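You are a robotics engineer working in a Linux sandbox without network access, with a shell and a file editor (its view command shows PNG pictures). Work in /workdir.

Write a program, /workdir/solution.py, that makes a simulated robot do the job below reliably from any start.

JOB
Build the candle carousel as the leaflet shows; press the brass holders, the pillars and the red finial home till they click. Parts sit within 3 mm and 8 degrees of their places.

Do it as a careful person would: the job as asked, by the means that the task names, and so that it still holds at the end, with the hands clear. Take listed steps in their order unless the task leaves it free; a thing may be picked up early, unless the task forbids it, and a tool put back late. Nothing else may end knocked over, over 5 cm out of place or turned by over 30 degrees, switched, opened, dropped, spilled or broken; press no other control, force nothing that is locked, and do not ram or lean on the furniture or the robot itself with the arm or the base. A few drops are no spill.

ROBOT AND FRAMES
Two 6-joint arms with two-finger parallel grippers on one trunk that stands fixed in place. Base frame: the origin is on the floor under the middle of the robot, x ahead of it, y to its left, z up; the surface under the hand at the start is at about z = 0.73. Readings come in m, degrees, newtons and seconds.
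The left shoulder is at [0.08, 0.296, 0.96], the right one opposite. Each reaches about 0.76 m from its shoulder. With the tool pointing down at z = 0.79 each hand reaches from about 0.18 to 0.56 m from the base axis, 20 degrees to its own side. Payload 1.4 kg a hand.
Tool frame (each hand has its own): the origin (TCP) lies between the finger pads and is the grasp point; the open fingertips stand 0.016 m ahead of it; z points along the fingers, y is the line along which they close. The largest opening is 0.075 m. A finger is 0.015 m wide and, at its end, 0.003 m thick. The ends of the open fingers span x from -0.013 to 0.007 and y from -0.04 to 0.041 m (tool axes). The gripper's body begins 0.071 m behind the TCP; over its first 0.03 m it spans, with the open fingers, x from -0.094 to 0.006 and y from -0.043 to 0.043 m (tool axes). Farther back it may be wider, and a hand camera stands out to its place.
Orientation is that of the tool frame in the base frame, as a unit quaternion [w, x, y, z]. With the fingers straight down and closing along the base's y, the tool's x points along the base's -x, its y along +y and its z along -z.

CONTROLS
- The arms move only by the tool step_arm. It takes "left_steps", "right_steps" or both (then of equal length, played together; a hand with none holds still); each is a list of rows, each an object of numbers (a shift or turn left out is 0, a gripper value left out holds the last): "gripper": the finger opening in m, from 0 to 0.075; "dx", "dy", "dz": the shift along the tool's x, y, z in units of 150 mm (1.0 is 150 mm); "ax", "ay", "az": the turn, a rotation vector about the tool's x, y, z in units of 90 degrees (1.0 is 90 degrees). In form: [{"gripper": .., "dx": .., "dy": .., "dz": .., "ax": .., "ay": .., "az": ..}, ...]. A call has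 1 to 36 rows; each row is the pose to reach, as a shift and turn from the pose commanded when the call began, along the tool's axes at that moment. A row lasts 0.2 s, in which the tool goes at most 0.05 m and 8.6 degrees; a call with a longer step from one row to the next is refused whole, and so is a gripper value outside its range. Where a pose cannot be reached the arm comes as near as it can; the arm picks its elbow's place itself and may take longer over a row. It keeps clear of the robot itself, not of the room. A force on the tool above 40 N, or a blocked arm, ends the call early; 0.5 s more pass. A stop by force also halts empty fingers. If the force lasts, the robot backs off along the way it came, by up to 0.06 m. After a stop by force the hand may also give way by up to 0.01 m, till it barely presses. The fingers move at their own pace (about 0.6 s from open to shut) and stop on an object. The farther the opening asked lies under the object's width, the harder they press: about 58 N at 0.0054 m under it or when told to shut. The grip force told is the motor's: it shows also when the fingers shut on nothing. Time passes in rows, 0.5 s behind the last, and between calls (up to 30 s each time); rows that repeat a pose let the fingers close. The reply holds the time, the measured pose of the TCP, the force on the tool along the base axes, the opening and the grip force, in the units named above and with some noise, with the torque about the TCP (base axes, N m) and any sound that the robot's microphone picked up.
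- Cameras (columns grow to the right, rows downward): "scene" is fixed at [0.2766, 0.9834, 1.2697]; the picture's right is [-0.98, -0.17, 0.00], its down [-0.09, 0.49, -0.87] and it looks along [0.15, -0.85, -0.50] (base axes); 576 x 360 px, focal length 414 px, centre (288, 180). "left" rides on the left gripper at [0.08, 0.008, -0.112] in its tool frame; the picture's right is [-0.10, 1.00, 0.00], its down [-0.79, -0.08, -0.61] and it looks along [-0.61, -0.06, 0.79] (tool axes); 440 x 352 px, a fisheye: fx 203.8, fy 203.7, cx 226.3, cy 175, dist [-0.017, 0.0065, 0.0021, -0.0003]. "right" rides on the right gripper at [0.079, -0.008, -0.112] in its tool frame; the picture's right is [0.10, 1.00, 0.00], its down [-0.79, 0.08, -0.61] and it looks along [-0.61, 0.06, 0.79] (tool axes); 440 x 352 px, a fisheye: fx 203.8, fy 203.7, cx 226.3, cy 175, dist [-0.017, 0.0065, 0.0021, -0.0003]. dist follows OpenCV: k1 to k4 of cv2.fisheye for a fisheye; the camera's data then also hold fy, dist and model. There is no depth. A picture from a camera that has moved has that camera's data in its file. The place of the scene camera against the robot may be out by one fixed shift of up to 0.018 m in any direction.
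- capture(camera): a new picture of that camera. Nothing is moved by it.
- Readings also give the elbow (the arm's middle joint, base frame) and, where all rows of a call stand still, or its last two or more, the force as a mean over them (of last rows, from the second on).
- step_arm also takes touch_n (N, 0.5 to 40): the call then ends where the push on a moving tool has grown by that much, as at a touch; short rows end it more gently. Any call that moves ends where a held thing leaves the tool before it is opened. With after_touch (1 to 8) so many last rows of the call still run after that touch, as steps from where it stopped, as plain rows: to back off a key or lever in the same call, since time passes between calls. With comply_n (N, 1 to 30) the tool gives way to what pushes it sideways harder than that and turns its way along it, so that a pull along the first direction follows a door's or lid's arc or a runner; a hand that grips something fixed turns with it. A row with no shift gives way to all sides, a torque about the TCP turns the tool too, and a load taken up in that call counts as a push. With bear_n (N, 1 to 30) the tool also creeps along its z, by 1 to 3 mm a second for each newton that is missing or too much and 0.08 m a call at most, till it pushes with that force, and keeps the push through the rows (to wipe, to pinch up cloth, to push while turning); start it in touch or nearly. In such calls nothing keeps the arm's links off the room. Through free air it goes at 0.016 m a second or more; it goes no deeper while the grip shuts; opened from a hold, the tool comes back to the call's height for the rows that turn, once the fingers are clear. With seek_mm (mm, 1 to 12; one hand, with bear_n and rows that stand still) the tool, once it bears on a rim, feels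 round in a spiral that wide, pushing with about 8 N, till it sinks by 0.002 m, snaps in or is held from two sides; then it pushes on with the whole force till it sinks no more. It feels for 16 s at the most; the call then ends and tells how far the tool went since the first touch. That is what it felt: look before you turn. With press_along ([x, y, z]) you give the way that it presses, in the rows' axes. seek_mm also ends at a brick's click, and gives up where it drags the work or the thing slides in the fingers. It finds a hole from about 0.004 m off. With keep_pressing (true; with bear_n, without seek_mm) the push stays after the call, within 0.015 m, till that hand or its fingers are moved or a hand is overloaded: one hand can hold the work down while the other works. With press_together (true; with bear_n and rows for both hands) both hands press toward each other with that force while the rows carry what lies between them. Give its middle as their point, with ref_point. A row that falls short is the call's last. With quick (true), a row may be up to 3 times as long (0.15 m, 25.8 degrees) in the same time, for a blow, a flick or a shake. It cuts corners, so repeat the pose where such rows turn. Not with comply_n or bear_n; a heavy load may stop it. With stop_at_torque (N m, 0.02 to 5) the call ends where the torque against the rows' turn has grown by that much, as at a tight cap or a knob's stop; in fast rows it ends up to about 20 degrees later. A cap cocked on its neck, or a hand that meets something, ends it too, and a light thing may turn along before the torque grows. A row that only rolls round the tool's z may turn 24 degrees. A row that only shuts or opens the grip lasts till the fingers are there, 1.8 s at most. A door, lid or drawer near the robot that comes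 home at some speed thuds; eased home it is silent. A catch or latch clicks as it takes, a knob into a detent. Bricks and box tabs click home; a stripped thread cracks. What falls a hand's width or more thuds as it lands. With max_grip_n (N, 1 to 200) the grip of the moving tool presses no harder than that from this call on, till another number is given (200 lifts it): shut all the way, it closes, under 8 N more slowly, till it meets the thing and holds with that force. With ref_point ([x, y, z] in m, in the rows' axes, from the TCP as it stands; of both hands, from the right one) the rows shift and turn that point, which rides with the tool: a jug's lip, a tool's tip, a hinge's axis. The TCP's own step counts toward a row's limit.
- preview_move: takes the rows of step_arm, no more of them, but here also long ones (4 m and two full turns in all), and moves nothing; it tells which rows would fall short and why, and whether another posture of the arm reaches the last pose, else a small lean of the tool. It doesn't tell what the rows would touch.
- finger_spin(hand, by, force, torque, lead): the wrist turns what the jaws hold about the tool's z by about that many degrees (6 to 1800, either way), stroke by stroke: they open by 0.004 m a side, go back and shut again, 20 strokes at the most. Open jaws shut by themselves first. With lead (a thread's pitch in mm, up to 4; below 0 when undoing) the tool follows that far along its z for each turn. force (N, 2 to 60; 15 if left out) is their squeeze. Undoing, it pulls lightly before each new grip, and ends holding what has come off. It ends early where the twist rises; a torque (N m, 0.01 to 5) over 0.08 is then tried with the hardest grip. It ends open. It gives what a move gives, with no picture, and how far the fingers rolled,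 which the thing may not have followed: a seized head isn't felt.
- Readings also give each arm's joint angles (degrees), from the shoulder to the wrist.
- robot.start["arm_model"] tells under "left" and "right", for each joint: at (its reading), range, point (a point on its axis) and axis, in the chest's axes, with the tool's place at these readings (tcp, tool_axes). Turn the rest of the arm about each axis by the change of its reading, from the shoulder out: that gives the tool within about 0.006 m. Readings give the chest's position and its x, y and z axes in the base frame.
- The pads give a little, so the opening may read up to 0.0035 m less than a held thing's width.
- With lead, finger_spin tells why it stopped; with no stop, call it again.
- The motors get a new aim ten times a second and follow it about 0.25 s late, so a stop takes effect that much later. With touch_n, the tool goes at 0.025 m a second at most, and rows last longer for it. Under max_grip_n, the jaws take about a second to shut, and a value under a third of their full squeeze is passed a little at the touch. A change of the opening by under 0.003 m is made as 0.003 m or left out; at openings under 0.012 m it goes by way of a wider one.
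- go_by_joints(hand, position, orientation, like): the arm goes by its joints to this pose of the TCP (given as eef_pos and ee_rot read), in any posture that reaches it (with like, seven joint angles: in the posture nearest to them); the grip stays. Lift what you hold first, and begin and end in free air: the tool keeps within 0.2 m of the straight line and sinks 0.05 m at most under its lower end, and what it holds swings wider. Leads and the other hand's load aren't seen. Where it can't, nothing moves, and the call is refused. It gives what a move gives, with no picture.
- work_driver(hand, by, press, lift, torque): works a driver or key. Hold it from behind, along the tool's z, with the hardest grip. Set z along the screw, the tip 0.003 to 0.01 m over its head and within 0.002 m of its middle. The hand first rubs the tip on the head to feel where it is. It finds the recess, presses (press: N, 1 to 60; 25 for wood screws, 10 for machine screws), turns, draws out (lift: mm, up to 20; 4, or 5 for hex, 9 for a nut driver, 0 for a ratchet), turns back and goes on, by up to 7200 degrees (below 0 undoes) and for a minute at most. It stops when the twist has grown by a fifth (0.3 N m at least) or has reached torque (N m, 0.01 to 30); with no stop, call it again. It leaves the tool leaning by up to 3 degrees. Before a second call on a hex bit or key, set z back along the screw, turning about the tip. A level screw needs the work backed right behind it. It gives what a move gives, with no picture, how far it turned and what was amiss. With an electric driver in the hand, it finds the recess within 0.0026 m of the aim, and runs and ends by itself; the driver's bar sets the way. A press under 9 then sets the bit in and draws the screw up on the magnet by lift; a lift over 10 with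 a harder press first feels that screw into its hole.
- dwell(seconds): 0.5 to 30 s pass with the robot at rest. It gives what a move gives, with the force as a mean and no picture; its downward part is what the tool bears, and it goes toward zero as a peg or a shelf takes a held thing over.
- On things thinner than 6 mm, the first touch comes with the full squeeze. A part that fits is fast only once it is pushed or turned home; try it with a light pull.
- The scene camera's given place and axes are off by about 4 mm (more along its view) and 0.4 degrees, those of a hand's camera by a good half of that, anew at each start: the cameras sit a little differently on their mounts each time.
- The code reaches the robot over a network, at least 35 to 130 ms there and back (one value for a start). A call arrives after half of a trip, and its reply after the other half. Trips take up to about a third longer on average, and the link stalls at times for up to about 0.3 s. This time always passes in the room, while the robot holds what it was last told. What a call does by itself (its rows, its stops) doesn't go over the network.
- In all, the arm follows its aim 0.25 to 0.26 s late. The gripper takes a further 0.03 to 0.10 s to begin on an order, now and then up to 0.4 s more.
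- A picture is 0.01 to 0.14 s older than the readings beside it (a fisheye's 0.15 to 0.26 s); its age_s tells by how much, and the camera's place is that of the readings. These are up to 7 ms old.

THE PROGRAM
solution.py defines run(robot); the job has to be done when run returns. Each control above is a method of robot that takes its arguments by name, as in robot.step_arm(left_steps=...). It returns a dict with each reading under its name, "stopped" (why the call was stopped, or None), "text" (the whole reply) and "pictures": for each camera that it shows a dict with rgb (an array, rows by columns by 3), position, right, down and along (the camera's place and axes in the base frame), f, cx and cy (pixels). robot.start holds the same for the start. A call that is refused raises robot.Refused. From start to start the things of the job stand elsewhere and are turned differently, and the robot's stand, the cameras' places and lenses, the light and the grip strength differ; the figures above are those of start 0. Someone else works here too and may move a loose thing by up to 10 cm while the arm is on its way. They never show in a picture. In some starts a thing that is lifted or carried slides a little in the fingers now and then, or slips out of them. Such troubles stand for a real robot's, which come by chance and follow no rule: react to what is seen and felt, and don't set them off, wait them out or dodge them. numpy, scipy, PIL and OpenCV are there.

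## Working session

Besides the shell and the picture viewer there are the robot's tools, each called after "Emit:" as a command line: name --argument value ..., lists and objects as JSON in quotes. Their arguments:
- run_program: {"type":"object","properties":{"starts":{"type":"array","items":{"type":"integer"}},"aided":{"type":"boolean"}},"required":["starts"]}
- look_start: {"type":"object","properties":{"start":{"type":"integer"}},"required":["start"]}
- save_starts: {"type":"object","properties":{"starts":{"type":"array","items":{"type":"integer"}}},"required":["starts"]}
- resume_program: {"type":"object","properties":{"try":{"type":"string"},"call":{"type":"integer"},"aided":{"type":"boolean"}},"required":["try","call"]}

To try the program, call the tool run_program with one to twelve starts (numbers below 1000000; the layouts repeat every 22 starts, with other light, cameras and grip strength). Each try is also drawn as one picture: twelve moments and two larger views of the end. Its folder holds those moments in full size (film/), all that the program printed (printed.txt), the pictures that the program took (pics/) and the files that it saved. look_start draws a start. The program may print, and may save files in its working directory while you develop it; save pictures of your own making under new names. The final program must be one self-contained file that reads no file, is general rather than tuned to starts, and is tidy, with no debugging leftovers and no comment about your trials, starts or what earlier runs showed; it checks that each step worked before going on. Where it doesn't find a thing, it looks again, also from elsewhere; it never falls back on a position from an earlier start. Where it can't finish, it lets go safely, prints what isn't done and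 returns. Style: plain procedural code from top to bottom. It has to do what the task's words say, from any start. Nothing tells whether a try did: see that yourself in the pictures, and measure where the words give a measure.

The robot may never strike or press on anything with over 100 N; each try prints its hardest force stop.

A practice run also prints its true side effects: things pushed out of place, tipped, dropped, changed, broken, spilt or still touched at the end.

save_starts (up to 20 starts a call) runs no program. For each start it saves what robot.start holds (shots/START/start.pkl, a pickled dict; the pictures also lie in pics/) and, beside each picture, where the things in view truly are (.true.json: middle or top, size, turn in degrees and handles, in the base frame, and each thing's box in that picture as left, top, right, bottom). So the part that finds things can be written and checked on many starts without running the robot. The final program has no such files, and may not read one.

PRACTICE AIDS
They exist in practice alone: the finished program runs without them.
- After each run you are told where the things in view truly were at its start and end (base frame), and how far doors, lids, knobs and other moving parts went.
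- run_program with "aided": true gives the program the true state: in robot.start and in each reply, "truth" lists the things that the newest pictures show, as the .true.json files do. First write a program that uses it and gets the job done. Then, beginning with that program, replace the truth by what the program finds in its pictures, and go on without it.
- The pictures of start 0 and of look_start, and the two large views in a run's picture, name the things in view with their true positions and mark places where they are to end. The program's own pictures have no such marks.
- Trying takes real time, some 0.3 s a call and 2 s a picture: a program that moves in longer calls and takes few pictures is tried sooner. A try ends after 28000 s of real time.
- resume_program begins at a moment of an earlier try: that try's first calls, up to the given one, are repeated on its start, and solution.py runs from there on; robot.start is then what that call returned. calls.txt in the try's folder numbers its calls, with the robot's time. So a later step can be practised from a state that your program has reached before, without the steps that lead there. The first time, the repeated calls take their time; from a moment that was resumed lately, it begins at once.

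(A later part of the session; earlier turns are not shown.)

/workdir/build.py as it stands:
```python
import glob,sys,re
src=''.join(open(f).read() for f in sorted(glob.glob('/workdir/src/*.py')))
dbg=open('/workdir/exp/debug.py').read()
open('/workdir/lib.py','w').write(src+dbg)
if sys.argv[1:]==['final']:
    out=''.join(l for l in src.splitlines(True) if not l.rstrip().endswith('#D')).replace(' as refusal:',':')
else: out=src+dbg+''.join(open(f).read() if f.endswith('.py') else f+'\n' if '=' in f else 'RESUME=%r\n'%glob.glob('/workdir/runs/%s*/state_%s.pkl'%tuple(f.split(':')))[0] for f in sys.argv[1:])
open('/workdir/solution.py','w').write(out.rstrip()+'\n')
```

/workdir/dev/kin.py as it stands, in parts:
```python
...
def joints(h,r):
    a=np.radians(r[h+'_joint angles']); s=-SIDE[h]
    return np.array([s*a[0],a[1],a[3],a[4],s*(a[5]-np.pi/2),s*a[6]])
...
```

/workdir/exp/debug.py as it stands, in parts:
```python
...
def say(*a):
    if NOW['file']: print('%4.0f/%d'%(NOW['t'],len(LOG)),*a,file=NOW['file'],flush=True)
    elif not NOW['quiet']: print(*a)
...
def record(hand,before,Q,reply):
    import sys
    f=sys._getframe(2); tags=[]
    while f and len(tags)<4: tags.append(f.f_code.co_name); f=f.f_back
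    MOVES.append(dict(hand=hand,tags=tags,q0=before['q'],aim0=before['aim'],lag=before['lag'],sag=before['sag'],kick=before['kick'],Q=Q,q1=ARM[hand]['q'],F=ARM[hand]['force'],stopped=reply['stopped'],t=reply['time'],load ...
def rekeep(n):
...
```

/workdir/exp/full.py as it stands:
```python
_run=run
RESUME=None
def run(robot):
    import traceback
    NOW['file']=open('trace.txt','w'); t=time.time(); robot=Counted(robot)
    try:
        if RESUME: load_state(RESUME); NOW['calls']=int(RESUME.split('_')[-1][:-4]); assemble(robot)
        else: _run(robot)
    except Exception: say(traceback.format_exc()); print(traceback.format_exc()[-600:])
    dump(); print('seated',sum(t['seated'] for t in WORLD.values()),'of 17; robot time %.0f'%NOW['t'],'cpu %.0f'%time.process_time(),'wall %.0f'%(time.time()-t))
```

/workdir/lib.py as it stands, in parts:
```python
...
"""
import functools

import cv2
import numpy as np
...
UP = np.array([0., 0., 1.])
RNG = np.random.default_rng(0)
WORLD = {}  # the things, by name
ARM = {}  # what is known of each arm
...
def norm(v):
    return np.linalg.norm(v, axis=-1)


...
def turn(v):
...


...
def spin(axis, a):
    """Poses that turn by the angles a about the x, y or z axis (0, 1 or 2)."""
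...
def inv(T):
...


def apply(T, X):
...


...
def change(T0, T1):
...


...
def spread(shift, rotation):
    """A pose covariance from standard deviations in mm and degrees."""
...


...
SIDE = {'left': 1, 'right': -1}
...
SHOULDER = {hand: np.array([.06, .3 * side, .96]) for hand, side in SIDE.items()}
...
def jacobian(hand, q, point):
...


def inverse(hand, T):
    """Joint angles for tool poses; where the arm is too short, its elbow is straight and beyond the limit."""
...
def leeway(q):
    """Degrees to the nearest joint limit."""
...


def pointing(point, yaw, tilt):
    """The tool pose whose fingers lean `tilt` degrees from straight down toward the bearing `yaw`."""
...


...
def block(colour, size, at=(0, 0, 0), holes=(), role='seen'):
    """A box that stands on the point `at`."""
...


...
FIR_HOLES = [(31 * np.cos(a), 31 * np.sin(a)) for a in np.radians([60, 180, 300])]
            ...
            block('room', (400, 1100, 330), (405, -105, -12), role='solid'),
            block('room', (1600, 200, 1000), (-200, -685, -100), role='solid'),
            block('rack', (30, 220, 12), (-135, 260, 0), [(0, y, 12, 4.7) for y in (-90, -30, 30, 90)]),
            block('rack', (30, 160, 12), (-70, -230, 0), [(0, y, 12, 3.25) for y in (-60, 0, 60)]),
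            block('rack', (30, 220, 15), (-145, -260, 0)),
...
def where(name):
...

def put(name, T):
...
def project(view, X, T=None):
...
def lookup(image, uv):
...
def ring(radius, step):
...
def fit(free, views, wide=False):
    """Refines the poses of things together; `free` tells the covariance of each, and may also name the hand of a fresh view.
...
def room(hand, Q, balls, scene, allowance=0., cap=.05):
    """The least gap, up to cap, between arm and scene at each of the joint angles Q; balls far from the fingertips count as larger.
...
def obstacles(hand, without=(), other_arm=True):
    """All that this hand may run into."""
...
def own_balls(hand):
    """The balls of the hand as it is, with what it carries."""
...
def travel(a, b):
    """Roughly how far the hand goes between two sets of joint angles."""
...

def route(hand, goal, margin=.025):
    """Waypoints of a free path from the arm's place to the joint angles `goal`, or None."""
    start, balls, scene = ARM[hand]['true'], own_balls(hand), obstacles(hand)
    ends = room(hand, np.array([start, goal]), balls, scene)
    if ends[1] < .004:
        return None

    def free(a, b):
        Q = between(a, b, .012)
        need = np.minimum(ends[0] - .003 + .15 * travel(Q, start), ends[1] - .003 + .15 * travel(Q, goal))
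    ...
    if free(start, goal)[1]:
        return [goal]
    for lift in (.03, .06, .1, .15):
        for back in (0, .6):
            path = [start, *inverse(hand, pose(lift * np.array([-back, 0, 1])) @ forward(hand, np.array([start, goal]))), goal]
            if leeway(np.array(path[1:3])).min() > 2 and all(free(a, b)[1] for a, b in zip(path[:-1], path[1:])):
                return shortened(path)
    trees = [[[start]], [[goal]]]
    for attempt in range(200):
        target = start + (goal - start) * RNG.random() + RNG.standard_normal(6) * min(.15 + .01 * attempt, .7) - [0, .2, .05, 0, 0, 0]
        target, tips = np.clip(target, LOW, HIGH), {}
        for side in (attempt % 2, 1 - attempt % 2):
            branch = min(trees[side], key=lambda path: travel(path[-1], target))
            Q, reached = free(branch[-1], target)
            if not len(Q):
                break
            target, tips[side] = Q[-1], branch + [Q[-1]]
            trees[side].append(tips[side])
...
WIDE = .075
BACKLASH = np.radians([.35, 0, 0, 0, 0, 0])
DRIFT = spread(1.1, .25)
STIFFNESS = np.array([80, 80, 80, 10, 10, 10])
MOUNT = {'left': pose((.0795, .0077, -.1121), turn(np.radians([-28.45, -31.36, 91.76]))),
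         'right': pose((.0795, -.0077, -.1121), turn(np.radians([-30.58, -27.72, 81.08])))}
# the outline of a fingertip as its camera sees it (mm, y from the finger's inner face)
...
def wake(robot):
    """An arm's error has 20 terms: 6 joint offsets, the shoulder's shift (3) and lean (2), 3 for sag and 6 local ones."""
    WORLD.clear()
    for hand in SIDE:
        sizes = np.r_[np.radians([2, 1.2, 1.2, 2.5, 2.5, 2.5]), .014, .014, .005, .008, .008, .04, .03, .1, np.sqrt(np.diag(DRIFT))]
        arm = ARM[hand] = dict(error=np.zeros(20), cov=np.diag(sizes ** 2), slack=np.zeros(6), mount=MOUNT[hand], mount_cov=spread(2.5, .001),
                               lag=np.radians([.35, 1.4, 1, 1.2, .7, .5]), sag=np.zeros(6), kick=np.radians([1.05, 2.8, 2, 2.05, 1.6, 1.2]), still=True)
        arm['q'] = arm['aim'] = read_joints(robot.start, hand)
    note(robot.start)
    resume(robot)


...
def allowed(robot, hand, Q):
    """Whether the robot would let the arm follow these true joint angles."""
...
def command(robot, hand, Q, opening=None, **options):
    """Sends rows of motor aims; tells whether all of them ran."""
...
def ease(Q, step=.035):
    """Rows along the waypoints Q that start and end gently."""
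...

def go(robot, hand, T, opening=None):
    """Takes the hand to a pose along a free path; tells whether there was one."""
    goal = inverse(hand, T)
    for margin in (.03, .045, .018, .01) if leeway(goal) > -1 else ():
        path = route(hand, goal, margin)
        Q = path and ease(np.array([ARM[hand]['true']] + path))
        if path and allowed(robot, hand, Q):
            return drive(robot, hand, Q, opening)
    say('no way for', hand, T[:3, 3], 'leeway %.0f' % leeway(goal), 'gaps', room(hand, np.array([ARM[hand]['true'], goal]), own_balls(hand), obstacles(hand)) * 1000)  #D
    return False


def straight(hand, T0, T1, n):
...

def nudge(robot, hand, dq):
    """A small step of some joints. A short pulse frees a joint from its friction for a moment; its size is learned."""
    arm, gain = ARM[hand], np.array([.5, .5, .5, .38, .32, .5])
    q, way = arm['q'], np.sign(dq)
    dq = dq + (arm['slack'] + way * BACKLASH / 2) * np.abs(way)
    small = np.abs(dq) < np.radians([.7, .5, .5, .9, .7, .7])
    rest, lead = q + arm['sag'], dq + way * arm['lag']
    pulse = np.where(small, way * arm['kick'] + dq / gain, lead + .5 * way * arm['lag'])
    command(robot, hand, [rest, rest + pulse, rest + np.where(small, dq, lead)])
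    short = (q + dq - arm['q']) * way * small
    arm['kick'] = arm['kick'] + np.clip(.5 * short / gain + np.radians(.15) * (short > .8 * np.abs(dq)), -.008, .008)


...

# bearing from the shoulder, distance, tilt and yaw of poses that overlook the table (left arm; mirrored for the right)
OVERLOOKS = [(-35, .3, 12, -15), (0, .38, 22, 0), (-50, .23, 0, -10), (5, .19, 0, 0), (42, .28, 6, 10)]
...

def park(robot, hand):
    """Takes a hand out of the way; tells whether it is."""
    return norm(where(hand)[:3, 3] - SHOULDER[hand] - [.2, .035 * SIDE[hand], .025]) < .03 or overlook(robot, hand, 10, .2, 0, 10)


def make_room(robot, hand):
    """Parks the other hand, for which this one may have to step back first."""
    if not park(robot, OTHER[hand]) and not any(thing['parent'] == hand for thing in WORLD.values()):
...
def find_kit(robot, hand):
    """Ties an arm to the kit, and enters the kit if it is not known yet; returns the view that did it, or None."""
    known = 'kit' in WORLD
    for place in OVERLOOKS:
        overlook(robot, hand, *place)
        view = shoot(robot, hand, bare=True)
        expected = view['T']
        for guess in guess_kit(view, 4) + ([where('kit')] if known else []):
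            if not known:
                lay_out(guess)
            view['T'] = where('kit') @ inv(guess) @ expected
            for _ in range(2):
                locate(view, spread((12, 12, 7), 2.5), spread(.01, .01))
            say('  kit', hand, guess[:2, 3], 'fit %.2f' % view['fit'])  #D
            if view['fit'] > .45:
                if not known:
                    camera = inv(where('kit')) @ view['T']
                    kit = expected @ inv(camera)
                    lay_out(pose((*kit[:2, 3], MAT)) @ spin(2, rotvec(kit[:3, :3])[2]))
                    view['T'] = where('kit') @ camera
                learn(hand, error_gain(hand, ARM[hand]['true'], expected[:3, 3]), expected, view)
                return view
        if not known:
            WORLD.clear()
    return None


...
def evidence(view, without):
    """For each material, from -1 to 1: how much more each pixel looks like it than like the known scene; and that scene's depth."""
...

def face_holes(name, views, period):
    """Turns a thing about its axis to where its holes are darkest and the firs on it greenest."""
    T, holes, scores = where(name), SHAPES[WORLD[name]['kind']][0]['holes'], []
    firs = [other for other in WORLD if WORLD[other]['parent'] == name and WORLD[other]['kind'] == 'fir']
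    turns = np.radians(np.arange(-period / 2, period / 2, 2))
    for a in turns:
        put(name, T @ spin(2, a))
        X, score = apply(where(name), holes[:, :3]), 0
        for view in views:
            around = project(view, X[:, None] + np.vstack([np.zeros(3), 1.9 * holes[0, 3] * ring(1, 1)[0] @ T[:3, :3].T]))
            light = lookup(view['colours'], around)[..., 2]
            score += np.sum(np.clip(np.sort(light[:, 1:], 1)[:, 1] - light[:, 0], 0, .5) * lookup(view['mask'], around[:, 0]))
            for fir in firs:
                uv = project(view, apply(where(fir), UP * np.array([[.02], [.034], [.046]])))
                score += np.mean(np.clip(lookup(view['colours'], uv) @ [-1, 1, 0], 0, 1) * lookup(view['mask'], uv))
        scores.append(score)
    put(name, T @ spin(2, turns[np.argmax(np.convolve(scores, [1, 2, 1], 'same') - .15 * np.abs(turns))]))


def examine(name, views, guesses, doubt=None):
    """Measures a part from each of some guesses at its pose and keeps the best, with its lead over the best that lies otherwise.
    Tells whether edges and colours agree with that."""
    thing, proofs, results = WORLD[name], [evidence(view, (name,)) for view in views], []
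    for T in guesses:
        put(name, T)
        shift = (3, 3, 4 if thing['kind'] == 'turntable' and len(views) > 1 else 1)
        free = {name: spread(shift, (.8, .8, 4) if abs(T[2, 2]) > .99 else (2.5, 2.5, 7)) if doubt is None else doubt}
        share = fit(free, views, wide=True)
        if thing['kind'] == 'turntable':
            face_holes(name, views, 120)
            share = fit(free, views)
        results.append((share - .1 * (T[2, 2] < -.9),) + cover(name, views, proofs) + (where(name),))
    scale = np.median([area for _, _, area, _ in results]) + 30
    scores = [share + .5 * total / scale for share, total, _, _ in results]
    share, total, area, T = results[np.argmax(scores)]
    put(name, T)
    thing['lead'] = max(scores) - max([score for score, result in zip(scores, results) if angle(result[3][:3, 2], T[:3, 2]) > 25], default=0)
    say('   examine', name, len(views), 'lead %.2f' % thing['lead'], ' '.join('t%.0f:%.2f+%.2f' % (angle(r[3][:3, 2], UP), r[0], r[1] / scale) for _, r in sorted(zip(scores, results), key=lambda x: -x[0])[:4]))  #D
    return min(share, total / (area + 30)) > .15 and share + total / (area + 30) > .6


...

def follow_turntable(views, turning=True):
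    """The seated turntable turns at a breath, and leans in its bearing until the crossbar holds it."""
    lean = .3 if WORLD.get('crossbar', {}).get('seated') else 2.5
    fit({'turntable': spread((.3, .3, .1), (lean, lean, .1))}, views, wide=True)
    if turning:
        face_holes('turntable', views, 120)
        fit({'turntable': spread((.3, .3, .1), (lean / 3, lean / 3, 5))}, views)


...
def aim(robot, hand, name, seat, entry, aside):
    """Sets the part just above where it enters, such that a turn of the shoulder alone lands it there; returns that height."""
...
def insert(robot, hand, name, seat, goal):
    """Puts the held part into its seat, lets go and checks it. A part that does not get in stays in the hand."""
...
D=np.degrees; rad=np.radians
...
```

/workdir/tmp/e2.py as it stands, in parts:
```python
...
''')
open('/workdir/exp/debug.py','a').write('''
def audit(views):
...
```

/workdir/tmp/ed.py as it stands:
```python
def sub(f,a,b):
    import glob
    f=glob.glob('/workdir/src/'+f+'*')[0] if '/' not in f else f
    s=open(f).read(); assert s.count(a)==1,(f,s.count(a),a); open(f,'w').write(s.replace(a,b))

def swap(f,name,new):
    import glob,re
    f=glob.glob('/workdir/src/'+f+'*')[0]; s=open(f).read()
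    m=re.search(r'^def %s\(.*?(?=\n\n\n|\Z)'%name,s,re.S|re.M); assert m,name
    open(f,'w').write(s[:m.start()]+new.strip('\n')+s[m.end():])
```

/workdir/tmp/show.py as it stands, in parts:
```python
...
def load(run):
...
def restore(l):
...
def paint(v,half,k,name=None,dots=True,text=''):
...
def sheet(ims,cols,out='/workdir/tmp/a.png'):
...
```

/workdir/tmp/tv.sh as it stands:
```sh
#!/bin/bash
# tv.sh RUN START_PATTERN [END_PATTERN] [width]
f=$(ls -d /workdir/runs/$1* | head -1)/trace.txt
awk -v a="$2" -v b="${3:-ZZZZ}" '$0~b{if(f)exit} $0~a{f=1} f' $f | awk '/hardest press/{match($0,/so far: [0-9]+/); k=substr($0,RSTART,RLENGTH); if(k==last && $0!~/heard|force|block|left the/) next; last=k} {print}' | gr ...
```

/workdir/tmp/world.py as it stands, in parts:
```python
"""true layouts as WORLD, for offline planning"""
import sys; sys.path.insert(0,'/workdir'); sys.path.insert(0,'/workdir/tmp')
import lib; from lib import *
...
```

```bash
cd /workdir && echo 59; tmp/tv.sh 029_start59 "FIR fir" "CANDLE" 135 | grep -v "examine\|plan \|  at \|spindle\|turned" | head -56;  echo 61; tmp/tv.sh 029_start61 "FIR fir" "CANDLE" 135 | grep -v "examine\|plan \|  at \|spindle\|turned"| head -36
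```

```text
59
1064/172 FIR fir 2 [16. 27. 27.] cost 1.0
1077/172 no way for left [ 0.35 -0.03 0.82] leeway 30 gaps [40.24 1.06]
1094/174 at fir 2 share 0.77 cover 0.22 [ 0.5 -0.5 -0.1 -0.2 -0.1 -0. ] miss [ 0.29 1.14 -1.91]
1102/175 held fir 2 opening 24.6 share 0.67 moved [-0.3 -0. -0.4 -0.1 -0.2 0. ] lean 42/-0 at [ 1. 0. 24.]
1102/175 carry fir 2 cost 1.1 to seat
1113/177 measure 0.57 off [-2.9 -2.5 24.4] tilt [1. 0.7] F [-3. 0. 1.] TT [-0.3 -0. ]
1117/179 measure 0.59 off [-0.6 -0.1 11.6] tilt [ 0.4 -0. ] F [-2. 1. 1.] TT [-0.2 -0. ]
1123/179 aimed [-0.2 0. ] from 6.1
1128/179 pushed 4 N reads [ 1.2 1.9 -1.5] F [ 2. -1. 2.]
1129/181 measure 0.54 off [0.2 0.2 0.8] tilt [-1.7 -1.2] F [ 1. -1. -0.] TT [-2.2 1.4]
1136/183 SEATED? fir 2 click False share 0.72 off [ 0.1 0.2 -0.6] tilt [ 0. -0.1]
1136/183 hole at 104
1192/185 hole at -1
1192/185 FIR fir 0 [-31. 0. 27.] cost 1.1
1206/186 LOST fir 0 [ -25. -232. -0.] t0 h-131
1217/188 hole at -1
1217/188 FIR fir 0 [-31. 0. 27.] cost 1.1
1231/190 at fir 0 share 0.61 cover -0.22 [ 0.4 0.9 -0.1 0.6 -0.2 0. ] miss [-0.14 0.04 -0.91]
1238/191 held fir 0 opening 24.2 share 0.52 moved [ 0.4 -0.1 -1.3 -0. 1.7 0.1] lean 43/-0 at [-0. -0. 25.]
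1238/191 carry fir 0 cost 1.0 to seat
1253/193 measure 0.56 off [ 1.9 -2.3 21.9] tilt [-2.1 -1. ] F [-2. -4. 0.] TT [0.9 2. ]
1258/195 measure 0.54 off [ 0.9 -0.2 16.8] tilt [-0.8 0. ] F [-4. -4. 1.] TT [0.9 1.8]
1265/195 aimed [ 0.1 -0.2] from 5.4
1270/195 pushed 4 N reads [-2. -4.1 -1.9] F [-1. -1. 5.]
1271/197 measure 0.58 off [-0.3 0.7 0.4] tilt [0.1 0.2] F [-1. -0. -1.] TT [-0.2 2.2]
1279/199 SEATED? fir 0 click False share 0.65 off [-0.4 0.2 -0.6] tilt [-1.1 -0.1]
1279/199 hole at 130
1352/201 hole at 12
1352/201 FIR fir 1 [ 16. -27. 27.] cost 1.1
1369/203 at fir 1 share 0.73 cover 0.38 [ 0.2 -0.4 -0.1 -0.3 0.2 -0. ] miss [-5.78 -1.34 -2.75]
1376/204 held fir 1 opening 24.2 share 0.71 moved [-0.8 0.1 -1.4 0. -0.2 -0.1] lean 42/1 at [-1. -0. 25.]
1376/204 carry fir 1 cost 1.0 to seat
1390/206 measure 0.66 off [ 0.6 3.8 23.7] tilt [-0.2 -1.1] F [-3. 1. 1.] TT [1. 0.]
1394/208 measure 0.65 off [ 0.4 1.7 13.3] tilt [-0. -0.6] F [-1. -0. 1.] TT [ 1. -0.1]
1394/208 aimed [-0.5 0.2] from 6.3
1401/208 pushed 4 N reads [-0.8 -3.2 -1.9] F [0. 0. 4.]
1402/210 measure 0.66 off [-32.5 0.8 0.4] tilt [2.8 0.8] F [ 1. 0. -2.] TT [-1.8 0.7]
1408/210 pushed 8 N reads [-33.6 -0.6 -3.4] F [-4. 2. 11.]
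1409/212 measure 0.66 off [-36.7 4.3 0.4] tilt [ 2.6 -0. ] F [-1. -0. -0.] TT [-1.9 0.5]
1415/214 measure 0.67 off [0.6 0.8 2.4] tilt [-1. -2.9] F [-5. 2. -0.] TT [ 3.9 -0.6]
1420/214 pushed 3 N reads [-1.5 -0.6 -2. ] F [-2. -0. 6.]
1421/216 measure 0.67 off [ 0.1 -0.7 -0.2] tilt [-0.2 -1.5] F [-2. -1. -1.] TT [ 4.1 -0.4]
1427/218 SEATED? fir 1 click False share 0.25 off [-0. 0.1 2.8] tilt [-1.2 0.4]
1432/220 SEATED? fir 1 click False share 0.25 off [-0.4 0.4 1.8] tilt [-0.7 1.8]
1432/220 LOST fir 1 [-25. -23. 36.] t4 h28
1483/226 hole at 44
1520/228 hole at -1
1520/228 FIR fir 1 [ 16. -27. 27.] cost inf
1532/229 hole at -1
1532/229 FIR fir 1 [ 16. -27. 27.] cost inf
1548/230 hole at -1
1548/230 FIR fir 1 [ 16. -27. 27.] cost inf
1560/231 hole at -1
1560/231 FIR fir 1 [ 16. -27. 27.] cost inf
1579/232 hole at -1
1579/232 FIR fir 1 [ 16. -27. 27.] cost inf
61
 838/116 FIR fir 0 [ 16. -27. 27.] cost 1.0
 854/118 at fir 0 share 0.72 cover 0.22 [ 0.8 -0.7 -0.4 0.1 -0.1 0. ] miss [-0.16 4.48 -2.92]
 862/119 held fir 0 opening 24.4 share 0.71 moved [-0.4 -0.4 -1.1 0.6 -0.3 -0.6] lean 42/-0 at [ 1. 0. 22.]
 862/119 carry fir 0 cost 1.3 to seat
 874/121 measure 0.51 off [-0.1 4. 22.5] tilt [ 0.1 -0.7] F [-3. 1. 0.] TT [0. 0.1]
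 878/123 measure 0.50 off [ 0.2 0.1 12.1] tilt [ 0. -0.1] F [0. 1. 2.] TT [0.1 0.1]
 884/123 aimed [-0.8 0.3] from 6.4
 888/123 pushed 4 N reads [ 0.7 -1.3 -1.4] F [-0. 0. 5.]
 890/125 measure 0.51 off [-0.4 0.6 0. ] tilt [1.4 1.3] F [ 1. -1. -0.] TT [-1.4 1.3]
 896/127 SEATED? fir 0 click False share 0.67 off [ 0. 0. -0.7] tilt [-0.2 -0.1]
 896/127 hole at -116
 962/129 hole at -2
 962/129 FIR fir 2 [-31. 0. 27.] cost 1.2
 985/131 at fir 2 share 0.59 cover 0.26 [ 1.2 1.2 -0.5 0. -0. 0. ] miss [ 0.4 -0.96 -0.56]
 996/132 held fir 2 opening 24.4 share 0.56 moved [-0.3 -0.2 -0.3 0.3 -0.4 -0.2] lean 42/-0 at [ 0. 0. 23.]
 996/132 carry fir 2 cost 1.1 to seat
1017/134 measure 0.49 off [ 1.3 -1.8 24.6] tilt [-1.5 0.4] F [-2. -3. 1.] TT [ 0.3 -2.1]
1021/136 measure 0.55 off [ 1.9 0.3 15.9] tilt [-0.7 -0.5] F [-3. -4. 0.] TT [ 0.3 -2.1]
1028/136 aimed [-0.2 -0.2] from 5.8
1033/136 pushed 4 N reads [-1. -3.6 -1.9] F [-2. 0. 5.]
1034/138 measure 0.47 off [ 2.1 -10.4 0.1] tilt [0.7 0.2] F [ 3. 2. -1.] TT [-0.8 -2. ]
1042/140 SEATED? fir 2 click False share 0.61 off [-0.2 -0.1 -0.8] tilt [ 0.5 -0. ]
1042/140 hole at -117
1108/142 hole at -7
1108/142 FIR fir 1 [16. 27. 27.] cost 1.3
1129/144 at fir 1 share 0.68 cover 0.26 [ 0.2 0.1 -0.1 0.1 -0.1 0. ] miss [-0.26 -3.81 -0.92]
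1137/145 held fir 1 opening 24.2 share 0.55 moved [ 1.1 0.2 -1.8 0. 0.5 -0.2] lean 42/0 at [ 1. 1. 24.]
1137/145 carry fir 1 cost 1.3 to seat
1156/147 measure 0.48 off [-0.7 -2. 21.8] tilt [-0.1 3.3] F [-3. -3. 0.] TT [2.5 1.7]
1163/149 measure 0.51 off [ 0.7 1.1 17.3] tilt [0.1 0.1] F [-5. -5. -0.] TT [2.7 1.6]
1172/149 aimed [-1.3 -1.8] from 7.1
1177/149 pushed 4 N reads [-1.2 3.3 5.1] F [-4. -2. 7.]
1178/151 measure 0.51 off [-2.2 3.3 7. ] tilt [-0.1 -1.1] F [1. 1. 0.] TT [2.2 2.4]
1182/153 measure 0.55 off [ 0.3 -3.3 16.9] tilt [-0.3 2.4] F [-2. -2. -1.] TT [2.8 2.5]
1192/153 aimed [-0. -0.2] from 2.1
1196/153 pushed 4 N reads [-1.1 2.1 3.9] F [-1. 1. 8.]
```

```bash
cd /workdir && cp -r src tmp/src_029
cat > tmp/e1.py <<'E'
import sys; sys.path.insert(0,'/workdir/tmp')
from ed import *
sub('50','''STIFFNESS = np.array([80, 80, 80, 10, 10, 10])
''','''STIFFNESS = np.array([80, 80, 80, 10, 10, 10])
JOINT = np.eye(6)
''')
sub('50','''lag=np.radians([.35, 1.4, 1, 1.2, .7, .5]), sag=np.zeros(6), kick=np.radians([1.05, 2.8, 2, 2.05, 1.6, 1.2]), still=True)''',
 '''lag=np.radians([.43, .53, 1.09, 1.29, 1.1, .91]), sag=np.radians([0, -.26, -.19, -.07, 0, 0]), still=True)''')
swap('50','drive','''
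def friction(hand, q):
    """By how much each joint trails its aim. At the shoulder this grows with the weight that it bears."""
    weight = np.sin(np.cumsum(q[..., 1:4], -1) - [0, .24, 0]) @ np.radians([1, .61, .2])
    return ARM[hand]['lag'] + np.abs(weight)[..., None] * JOINT[1]


def drive(robot, hand, Q, opening=None):
    """Follows true joint angles row by row. Each aim leads by the joint's friction, which is learned from long moves."""
    arm, ways = ARM[hand], [np.zeros(6)]
    Q = np.asarray(Q) - (arm['true'] - arm['q'] - arm['slack'])
    for step in np.diff(np.vstack([arm['q'] + arm['slack'], Q]), axis=0):
        ways.append(np.clip(ways[-1] + step / np.radians(.08), -1, 1))
    ways = np.array(ways[1:])
    Q = Q + ways * BACKLASH / 2
    if not command(robot, hand, Q + ways * friction(hand, Q) + arm['sag'], opening):
        return False
    if travel(Q[0], Q[-1]) > .08:
        short = .06 * np.clip(Q[-1] - arm['q'], -.007, .007) * (np.abs(ways[-4:].sum(0)) == 4)
        arm['lag'], arm['sag'] = arm['lag'] + short * ways[-1], arm['sag'] + short * (arm['sag'] != 0)
    return True
''')
swap('50','nudge','''
def nudge(robot, hand, dq):
    """A small step of some joints. For the smallest steps, a short pulse frees the joint from its friction for a moment."""
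    arm, way = ARM[hand], np.sign(dq)
    gain, onset, soft = np.array([.53, .55, .5, .45, .5, .5]), np.radians([.19, .06, 0, -.08, .05, 0]), np.radians([.12, .1, .2, .2, .24, .2])
    dq, lag = dq + (arm['slack'] + way * BACKLASH / 2) * np.abs(way), friction(hand, arm['true'])
    small = np.abs(dq) < np.radians([.5, .4, 0, .6, .6, 0])
    pulse = way * (1.5 * lag + onset + soft * np.log(np.expm1(np.abs(dq * small) / gain / soft) + .01)) + .7 * arm['sag'] * np.abs(way)
    rest, lead = arm['q'] + arm['sag'], dq + way * lag
    command(robot, hand, [rest, rest + np.where(small, pulse, lead), rest + np.where(small, dq, lead)])
''')
swap('50','settle','''
def settle(robot, hand, points, targets, tolerance, tries):
    """Nudges points of the tool to their targets until they are within the tolerance along x, y and z.
    Each nudge uses those joints that promise the least miss."""
    for _ in range(tries):
        at = apply(where(hand), points).reshape(-1, 3)
        miss = (targets - at) / tolerance
        if norm(miss).max() < 1:
            return
        J, options = np.array([jacobian(hand, ARM[hand]['true'], x) for x in at]), []
        J, miss = np.vstack([*J[:, :3] / np.reshape(tolerance, (-1, 1)), J[0, 3:] / np.radians(3)]), np.r_[miss.ravel(), 0, 0, 0]
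        for used in itertools.product((0, 1), repeat=6):
            dq = np.linalg.lstsq(J * used, miss, rcond=None)[0] * used
            doubt = np.minimum(np.radians([.06, .14, .3, .08, .05, .15]) + .2 * np.abs(dq), np.radians([.15, .2, .3, .25, .2, .15]) + .05 * np.abs(dq))
            options.append((norm(J @ dq - miss) ** 2 + .5 * np.sum((J * doubt * used) ** 2) + 1e3 * (not any(used)), dq))
        nudge(robot, hand, min(options, key=lambda option: option[0])[1])
''')
sub('10','import functools\n','import functools\nimport itertools\n')
swap('50','go','''
def go(robot, hand, T, opening=None):
    """Takes the hand to a pose along a free path, if it can a plain one; tells whether there was one."""
    goal = inverse(hand, T)
    for margin, attempts in ((.03, 0), (.02, 0), (.03, 120), (.045, 120), (.018, 200), (.01, 200)) if leeway(goal) > -1 else ():
        path = route(hand, goal, margin, attempts)
        Q = path and ease(np.array([ARM[hand]['true']] + path))
        if path and allowed(robot, hand, Q):
            return drive(robot, hand, Q, opening)
    say('no way for', hand, T[:3, 3], 'leeway %.0f' % leeway(goal), 'gaps', room(hand, np.array([ARM[hand]['true'], goal]), own_balls(hand), obstacles(hand)) * 1000)  #D
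    return False
''')
sub('40','''def route(hand, goal, margin=.025):
    """Waypoints of a free path from the arm's place to the joint angles `goal`, or None."""''','''def route(hand, goal, margin, attempts):
    """Waypoints of a free path from the arm's place to the joint angles `goal`, or None. Tries a straight path, raised ones, then random ones."""''')
sub('40','''    for attempt in range(200):
        target = start + (goal - start) * RNG.random() + RNG.standard_normal(6) * min(.15 + .01 * attempt, .7) - [0, .2, .05, 0, 0, 0]''',
'''    for attempt in range(attempts):
        target = start + (goal - start) * RNG.random() + RNG.standard_normal(6) * min(.12 + .004 * attempt, .5) - [0, .2, .05, 0, 0, 0]''')
sub('20','''            block('room', (1600, 200, 1000), (-200, -685, -100), role='solid'),
''','''            block('room', (1600, 200, 1000), (-200, -685, -100), role='solid'),
            block('room', (1600, 1600, 100), (-200, 0, 620), role='solid'),
''')
swap('70','park','''
def park(robot, hand):
    """Takes a hand out of the way, to the farthest side where there is room for it; tells whether it is there."""
    T = np.array([overlook(hand, toward, .2, 0, toward) for toward in (10, 0, -10, -20)])
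    T = T[np.argsort(-room(hand, inverse(hand, T), own_balls(hand), obstacles(hand, other_arm=False), cap=.035), kind='stable')[:2]]
    return norm(T[:, :3, 3] - where(hand)[:3, 3]).min() < .02 or any(go(robot, hand, place, WIDE) for place in T)
''')
swap('70','overlook','''
def overlook(hand, toward, reach, tilt, yaw):
    point = SHOULDER[hand] + reach * turn(UP * np.radians(SIDE[hand] * toward))[:, 0] + UP * (.05 if tilt > 10 else .025)
    return pointing(point, SIDE[hand] * yaw, tilt)
''')
sub('70','        overlook(robot, hand, *place)\n','        go(robot, hand, overlook(hand, *place), WIDE)\n')
sub('exp/debug.py',"kick=before['kick'],","")
E
python tmp/e1.py; grep -n "park(" src/*; cat tmp/p2.py tmp/world.py | head -80
```

```text
src/70_find.py:55:def park(robot, hand):
src/70_find.py:64:    if not park(robot, OTHER[hand]) and not any(thing['parent'] == hand for thing in WORLD.values()):
src/70_find.py:65:        park(robot, hand)
src/70_find.py:66:        park(robot, OTHER[hand])
src/85_handle.py:396:        park(robot, other)
src/90_run.py:113:        park(robot, hand)
import time
from world import *
def at(p,*x): return where(p)@pose(np.array(x)/1000)
def lean(G): return D(np.arctan2(-G[2,0],-G[2,2]))
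def step(kind,seats,parent):
    names=[n for n in WORLD if WORLD[n]['kind']==kind and not WORLD[n]['seated']]
    opts=sorted([plan(n,seats)+(n,) for n in names],key=lambda o:o[0]); c,h,T,n=opts[0]; det=None; out=''
    if c>3:
        res=[]
        for o in opts[:2]:
            d=detours(o[3],seats); res.append(plan(o[3],seats,d)+(o[3],d))
        c,h,T,n,det=min(res,key=lambda o:o[0])
    for _ in range(4):
        if not np.isfinite(c): out+='FAIL'; add(n,seats[0],parent); break
        G=inv(where(n))@T
        if kind not in('crossbar','turntable'):
            put(n,where(n)@spin(2,np.arctan2(G[1,1],G[0,1])-np.pi/2)); G=inv(where(n))@T
        c2,goal,final=choose(h,n,G[None],seats,det); out+='%s%.0f'%(h[0],lean(G))+('x%.0f'%D(np.arcsin(G[2,1])) if kind=='crossbar' else '')
        if final[0]: out+='(%.1f)'%c; add(n,goal[0],parent); break
        add(n,goal[0]); out+='>t%.0f>'%angle(goal[0][:3,2],UP); c,h,T=plan(n,seats,det)
    WORLD[n]['seated']=True; return out
for s in map(int,sys.argv[1:]):
    world(s,np.random.default_rng(s)); t0=time.time(); o=[]
    for n in list(WORLD):
        T=where(n); t=angle(T[:3,2],UP); k=inv(where('kit'))@T
        if n.startswith('holder') and t>100: 
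            c=apply(T,[0,0,.0145]); R=(spin(2,np.pi if abs(apply(inv(where('kit')),c)[1])<.41 else np.pi/2)@spin(1,rad(t)))[:3,:3]; add(n,pose(c-R[:,2]*.0145,R))
        if n=='turntable' and t>20:
            c=apply(T,[0,0,.093]); R=(spin(2,-np.pi/2)@spin(1,rad(t)))[:3,:3]; add(n,pose(c-R[:,2]*.093,R))
    if 'holder 3' not in WORLD: add('holder 3',in_kit(-90,170,0))
    add('finial',in_kit(-100,-365,9.8)@spin(2,s)@spin(1,np.pi/2))
    o.append('H '+' '.join(step('holder',[at('base',x,y,11)],'base') for x,y in HOLDER_HOLES))
    o.append('P '+' '.join(step('pillar',[at('base',x,y,9)],'base') for x,y in PILLAR_HOLES))
    o.append('T '+step('turntable',[at('base',0,0,7)@spin(2,rad(a)) for a in(-15,0,15,30)],'base'))
    f=[]
    for i in range(3):
        add('turntable',at('base',0,0,7)@spin(2,rad(180-(60+120*i)+10)),'base'); f.append(step('fir',[at('turntable',*FIR_HOLES[i],27)],'turntable'))
    o.append('F '+' '.join(f))
    o.append('C '+' '.join(step('candle',[at('base',x,y,23)],'base') for x,y in HOLDER_HOLES))
    o.append('X '+step('crossbar',[at('base',0,0,135)],'base')); o.append('W '+step('fan',[at('base',0,0,153)],'base')); o.append('N '+step('finial',[at('base',0,0,184)],'base'))
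    print(s,where('kit')[:2,3]*1000,'%.0fs'%(time.time()-t0),' | '.join(o),flush=True)
"""true layouts as WORLD, for offline planning"""
import sys; sys.path.insert(0,'/workdir'); sys.path.insert(0,'/workdir/tmp')
import lib; from lib import *
from truth import truth
np.set_printoptions(precision=2,suppress=True,linewidth=200)
def arms():
    for h in SIDE:
        ARM[h]=dict(error=np.zeros(20),opening=.075,mount=MOUNT[h],slack=np.zeros(6))
        ARM[h]['T']=pointing(SHOULDER[h]+[.15,.15*SIDE[h],.03],30*SIDE[h],0); ARM[h]['q']=ARM[h]['true']=inverse(h,ARM[h]['T'])
KIND={'brass candle holder':'holder','wooden fir':'fir','white turntable':'turntable','fan wheel':'fan'}
MID={'holder':.0145,'fir':.03,'turntable':.093,'fan':.0155}
def world(s,rng=None):
    T=truth(s); b=[t for t in T if t['name']=='carousel base'][0]['centre']; arms(); lay_out(pose((b[0],b[1],MAT))); n={}
    for t in T:
        k=KIND.get(t['name'])
        if k:
            n[k]=n.get(k,-1)+1; R=(spin(2,np.radians(t['yaw']) if rng is None else rng.uniform(0,6.3))@spin(1,np.radians(t['tilt'])))[:3,:3]
            add(f'{k} {n[k]}' if k in('holder','fir') else k,pose(np.array(t['centre'])-R[:,2]*MID[k],R))
```

```bash
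cd /workdir && cat > tmp/e2.py <<'E'
import sys; sys.path.insert(0,'/workdir/tmp')
from ed import *
swap('72','face_holes','''
def face_holes(views, tip=None):
    """Turns the turntable to where its empty holes are darkest and its firs greenest. The tip of a sunken peg also marks a hole."""
    T, turns = where('turntable'), np.radians(np.arange(0, 360, 2))
    X = apply(T @ spin(2, turns), np.array([[*FIR_HOLES[0], 34]]) / 1000)
    around, stem = X + np.vstack([np.zeros(3), .0057 * ring(1, 1)[0] @ T[:3, :3].T]), X + np.outer([.013, .027, .039], T[:3, 2])
    dark, green = np.zeros(len(X)) if tip is None else np.exp(-(norm((X - tip)[:, 0, :2]) / .004) ** 2), np.zeros(len(X))
    for view in views:
        proof, depth = evidence(view, ('turntable',))
        uv, front = project(view, around), np.float32(depth > norm(X - view['T'][:3, 3]).min() - .004) * view['mask'][:224]
        light, white = lookup(view['colours'], uv)[..., 2], lookup(proof['green'], uv).max(1) < 0
        dark += np.clip(np.sort(light[:, 1:], 1)[:, 1] - light[:, 0], 0, .5) * lookup(front, uv[:, 0]) * white
        green += lookup(proof['green'] * front, project(view, stem)).mean(1)
    dark, green = [sum(np.roll(a, i) for i in range(-n, n + 1)) / (2 * n + 1) for a, n in ((dark, 1), (green, 7))]
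    firs = [apply(thing['T'], np.zeros(3)) for thing in WORLD.values() if thing['parent'] == 'turntable' and thing['kind'] == 'fir']
    score = sum(np.roll(.6 * green if any(norm(1000 * fir[:2] - hole) < 10 for fir in firs) else dark, -60 * i) for i, hole in enumerate(FIR_HOLES))
    put('turntable', T @ spin(2, turns[np.argmax(score - .15 * np.minimum(turns, 2 * np.pi - turns))]))
''')
sub('72',"face_holes(name, views, 120)","face_holes(views)")
swap('85','follow_turntable','''
def follow_turntable(views, turning=True, tip=None):
    """The seated turntable turns at a breath, and leans in its bearing until the crossbar holds it."""
    lean = .3 if WORLD.get('crossbar', {}).get('seated') else 2.5
    fit({'turntable': spread((.3, .3, .1), (lean, lean, .1))}, views, wide=True)
    if turning:
        face_holes(views, tip)
        fit({'turntable': spread((.3, .3, .1), (lean / 3, lean / 3, 4))}, views)
''')
E
python tmp/e2.py; python build.py exp/full.py; cat > tmp/t1.py <<'E'
import sys,glob; sys.path.insert(0,'/workdir/tmp')
from show import *
import gc
rng=np.random.default_rng(0)
for r in sys.argv[1:]:
    L=load(r); out=[]
    for i in range(len(L)-1):
        a,b=L[i],L[i+1]; w=b['world']
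        if 'turntable' not in w or not w['turntable']['seated'] or any(t['seat'] for t in w.values() if t['kind']=='candle'): continue
        if a['tag']==b['tag'] or not np.allclose(a['world']['turntable']['T'],w['turntable']['T']) or not np.allclose(a['arm'][b['tag']]['q'],b['arm'][b['tag']]['q'],atol=.001): continue
        views=[restore(a),restore(b)]; T=where('turntable'); held=[n for n in WORLD if WORLD[n]['parent'] in SIDE]
        tip=where(held[0])[:3,3] if held else None
        if held and apply(inv(T),tip)[2]>.032: tip=None
        res=[]
        for V,tp in ((views,tip),(views,None),(views[:1],None)):
            put('turntable',T@spin(2,rad(rng.uniform(-25,25)))); follow_turntable(V,True,tp); res.append(round(D(change(T,where('turntable'))[5])))
        out.append('%d%s%s'%(i,'h' if held else '',res if max(map(abs,res))>3 else ''))
    print(r,' '.join(out),flush=True); del L; gc.collect()
E
(python tmp/t1.py 029_start59 029_start44 029_start48 029_start49 029_start52 > tmp/o1.txt 2>&1 &  python tmp/t1.py 029_start61 029_start53 029_start54 029_start56 029_start64 029_start65 > tmp/o2.txt 2>&1; wait); cat tmp/o1.txt tmp/o2.txt
```

```text
029_start59 175h 177h 179h 181 191h 193h 195h 197 204h 206h 208h[-63, -62, -26] 210h[-73, 11, -36] 212h 214h 216 218[37, -7, 0] 259h 261h[-26, -26, -23] 263h 265h[-16, -16, -16] 267h 269h 271h[0, 23, 23] 273[0, 1, 11] 278h 280h[0, 0, 10] 282h 284[0, 0, 10]
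029_start44 116h 118h 120h 122 129h 131h 133h 135 157h 159h[0, 0, -24] 161h[0, 0, 23] 163h[0, 0, -57] 165[0, 0, 21] 170h 172h 174h 176h[1, 1, -6] 178
029_start48 101h 103h 105h 107h 109 140h 142h[0, 0, -30] 144h[0, 0, -37] 146 161h 163h[0, 0, -28] 165h[0, 1, -41] 167 172h 174h 176h 178h 180
029_start49 104h 106h 108h 110 119h 121h 123h 125h[1, -18, 0] 127h[17, -6, 17] 129 144h 146h 148h[15, 8, 15] 150[21, 21, 20] 152[0, 0, -9] 157h 159h 161h 163h 165
029_start52 102h 104h 106h 108 115h 117h 119h 121 130h 132h 134h[0, 0, 16] 136 141h 143h[-7, 1, -13] 145h[1, 1, -17] 147[0, 0, -5]
029_start61 119h 121h 123h 125 132h 134h 136h[21, 21, -26] 138 145h 147h 149h 151h 153h 155h 157h[0, -6, 0] 159h 161h 163h[15, -34, -35] 165[-27, -28, -29] 167[71, -49, -26]
029_start53 143h 145h 147h 149 156h 158h 160h 162 169h 171h 173h[0, 71, -36] 175 180h 182h 184h 186h 188h[0, 0, 5] 190
029_start54 104h 106h 108h 110 120h 122h 124h 126 140h 142h[1, 10, -14] 144h[50, 56, -28] 146h[50, 52, 12] 148h[-14, -9, -17] 150h[-29, -26, -30] 152h[-17, -17, -17] 154h[0, -15, -25] 156[0, 0, 14] 161h 163h 165h 167
029_start56 130h 132h 134h[-1, -1, -16] 136 143h 145h 147h[-19, -20, 14] 149 166h[0, 0, -11] 168h[0, 0, -11] 170h[0, -70, -20] 172[0, 0, -16] 177h 179h 181h 183h 185
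029_start64 178h 180h 182h 184 191h 193h 195h 197h 199h 201h 203h 205 212h[-5, -5, -5] 214h 216h[-54, -53, -19] 218h[-39, -37, 1] 220h 222h 224 229h 231h 233h[0, 0, -9] 235h[0, 0, -9] 237
029_start65 111h 113h 115h 117 124h 126h 128h 130
```

```bash
cd /workdir && cat > tmp/t2.py <<'E'
import sys,glob; sys.path.insert(0,'/workdir/tmp')
from show import *
ims=[]
for arg in sys.argv[1:]:
    r,ids=arg.split(':'); L=load(r)
    for i in map(int,ids.split(',')):
        views=[restore(L[i]),restore(L[i+1])]; T=where('turntable'); held=[n for n in WORLD if WORLD[n]['parent'] in SIDE]
        tip=where(held[0])[:3,3] if held else None
        if held and apply(inv(T),tip)[2]>.032: tip=None
        follow_turntable(views,True,tip); d=D(change(T,where('turntable'))[5])
        for v in views:
            z=.2/norm(v['T'][:3,3]-T[:3,3]); ims.append(cv2.resize(paint(v,55*z,3.2/z,list(apply(T,UP*.05)),True,'%s %d %s new %+.0f'%(r[-2:],i,v['hand'][0],d)),(350,350)))
sheet(ims,4)
E
python tmp/t2.py 029_start49:127,150 029_start54:144,150 029_start56:147 029_start64:216
```

```text
(no output)
```

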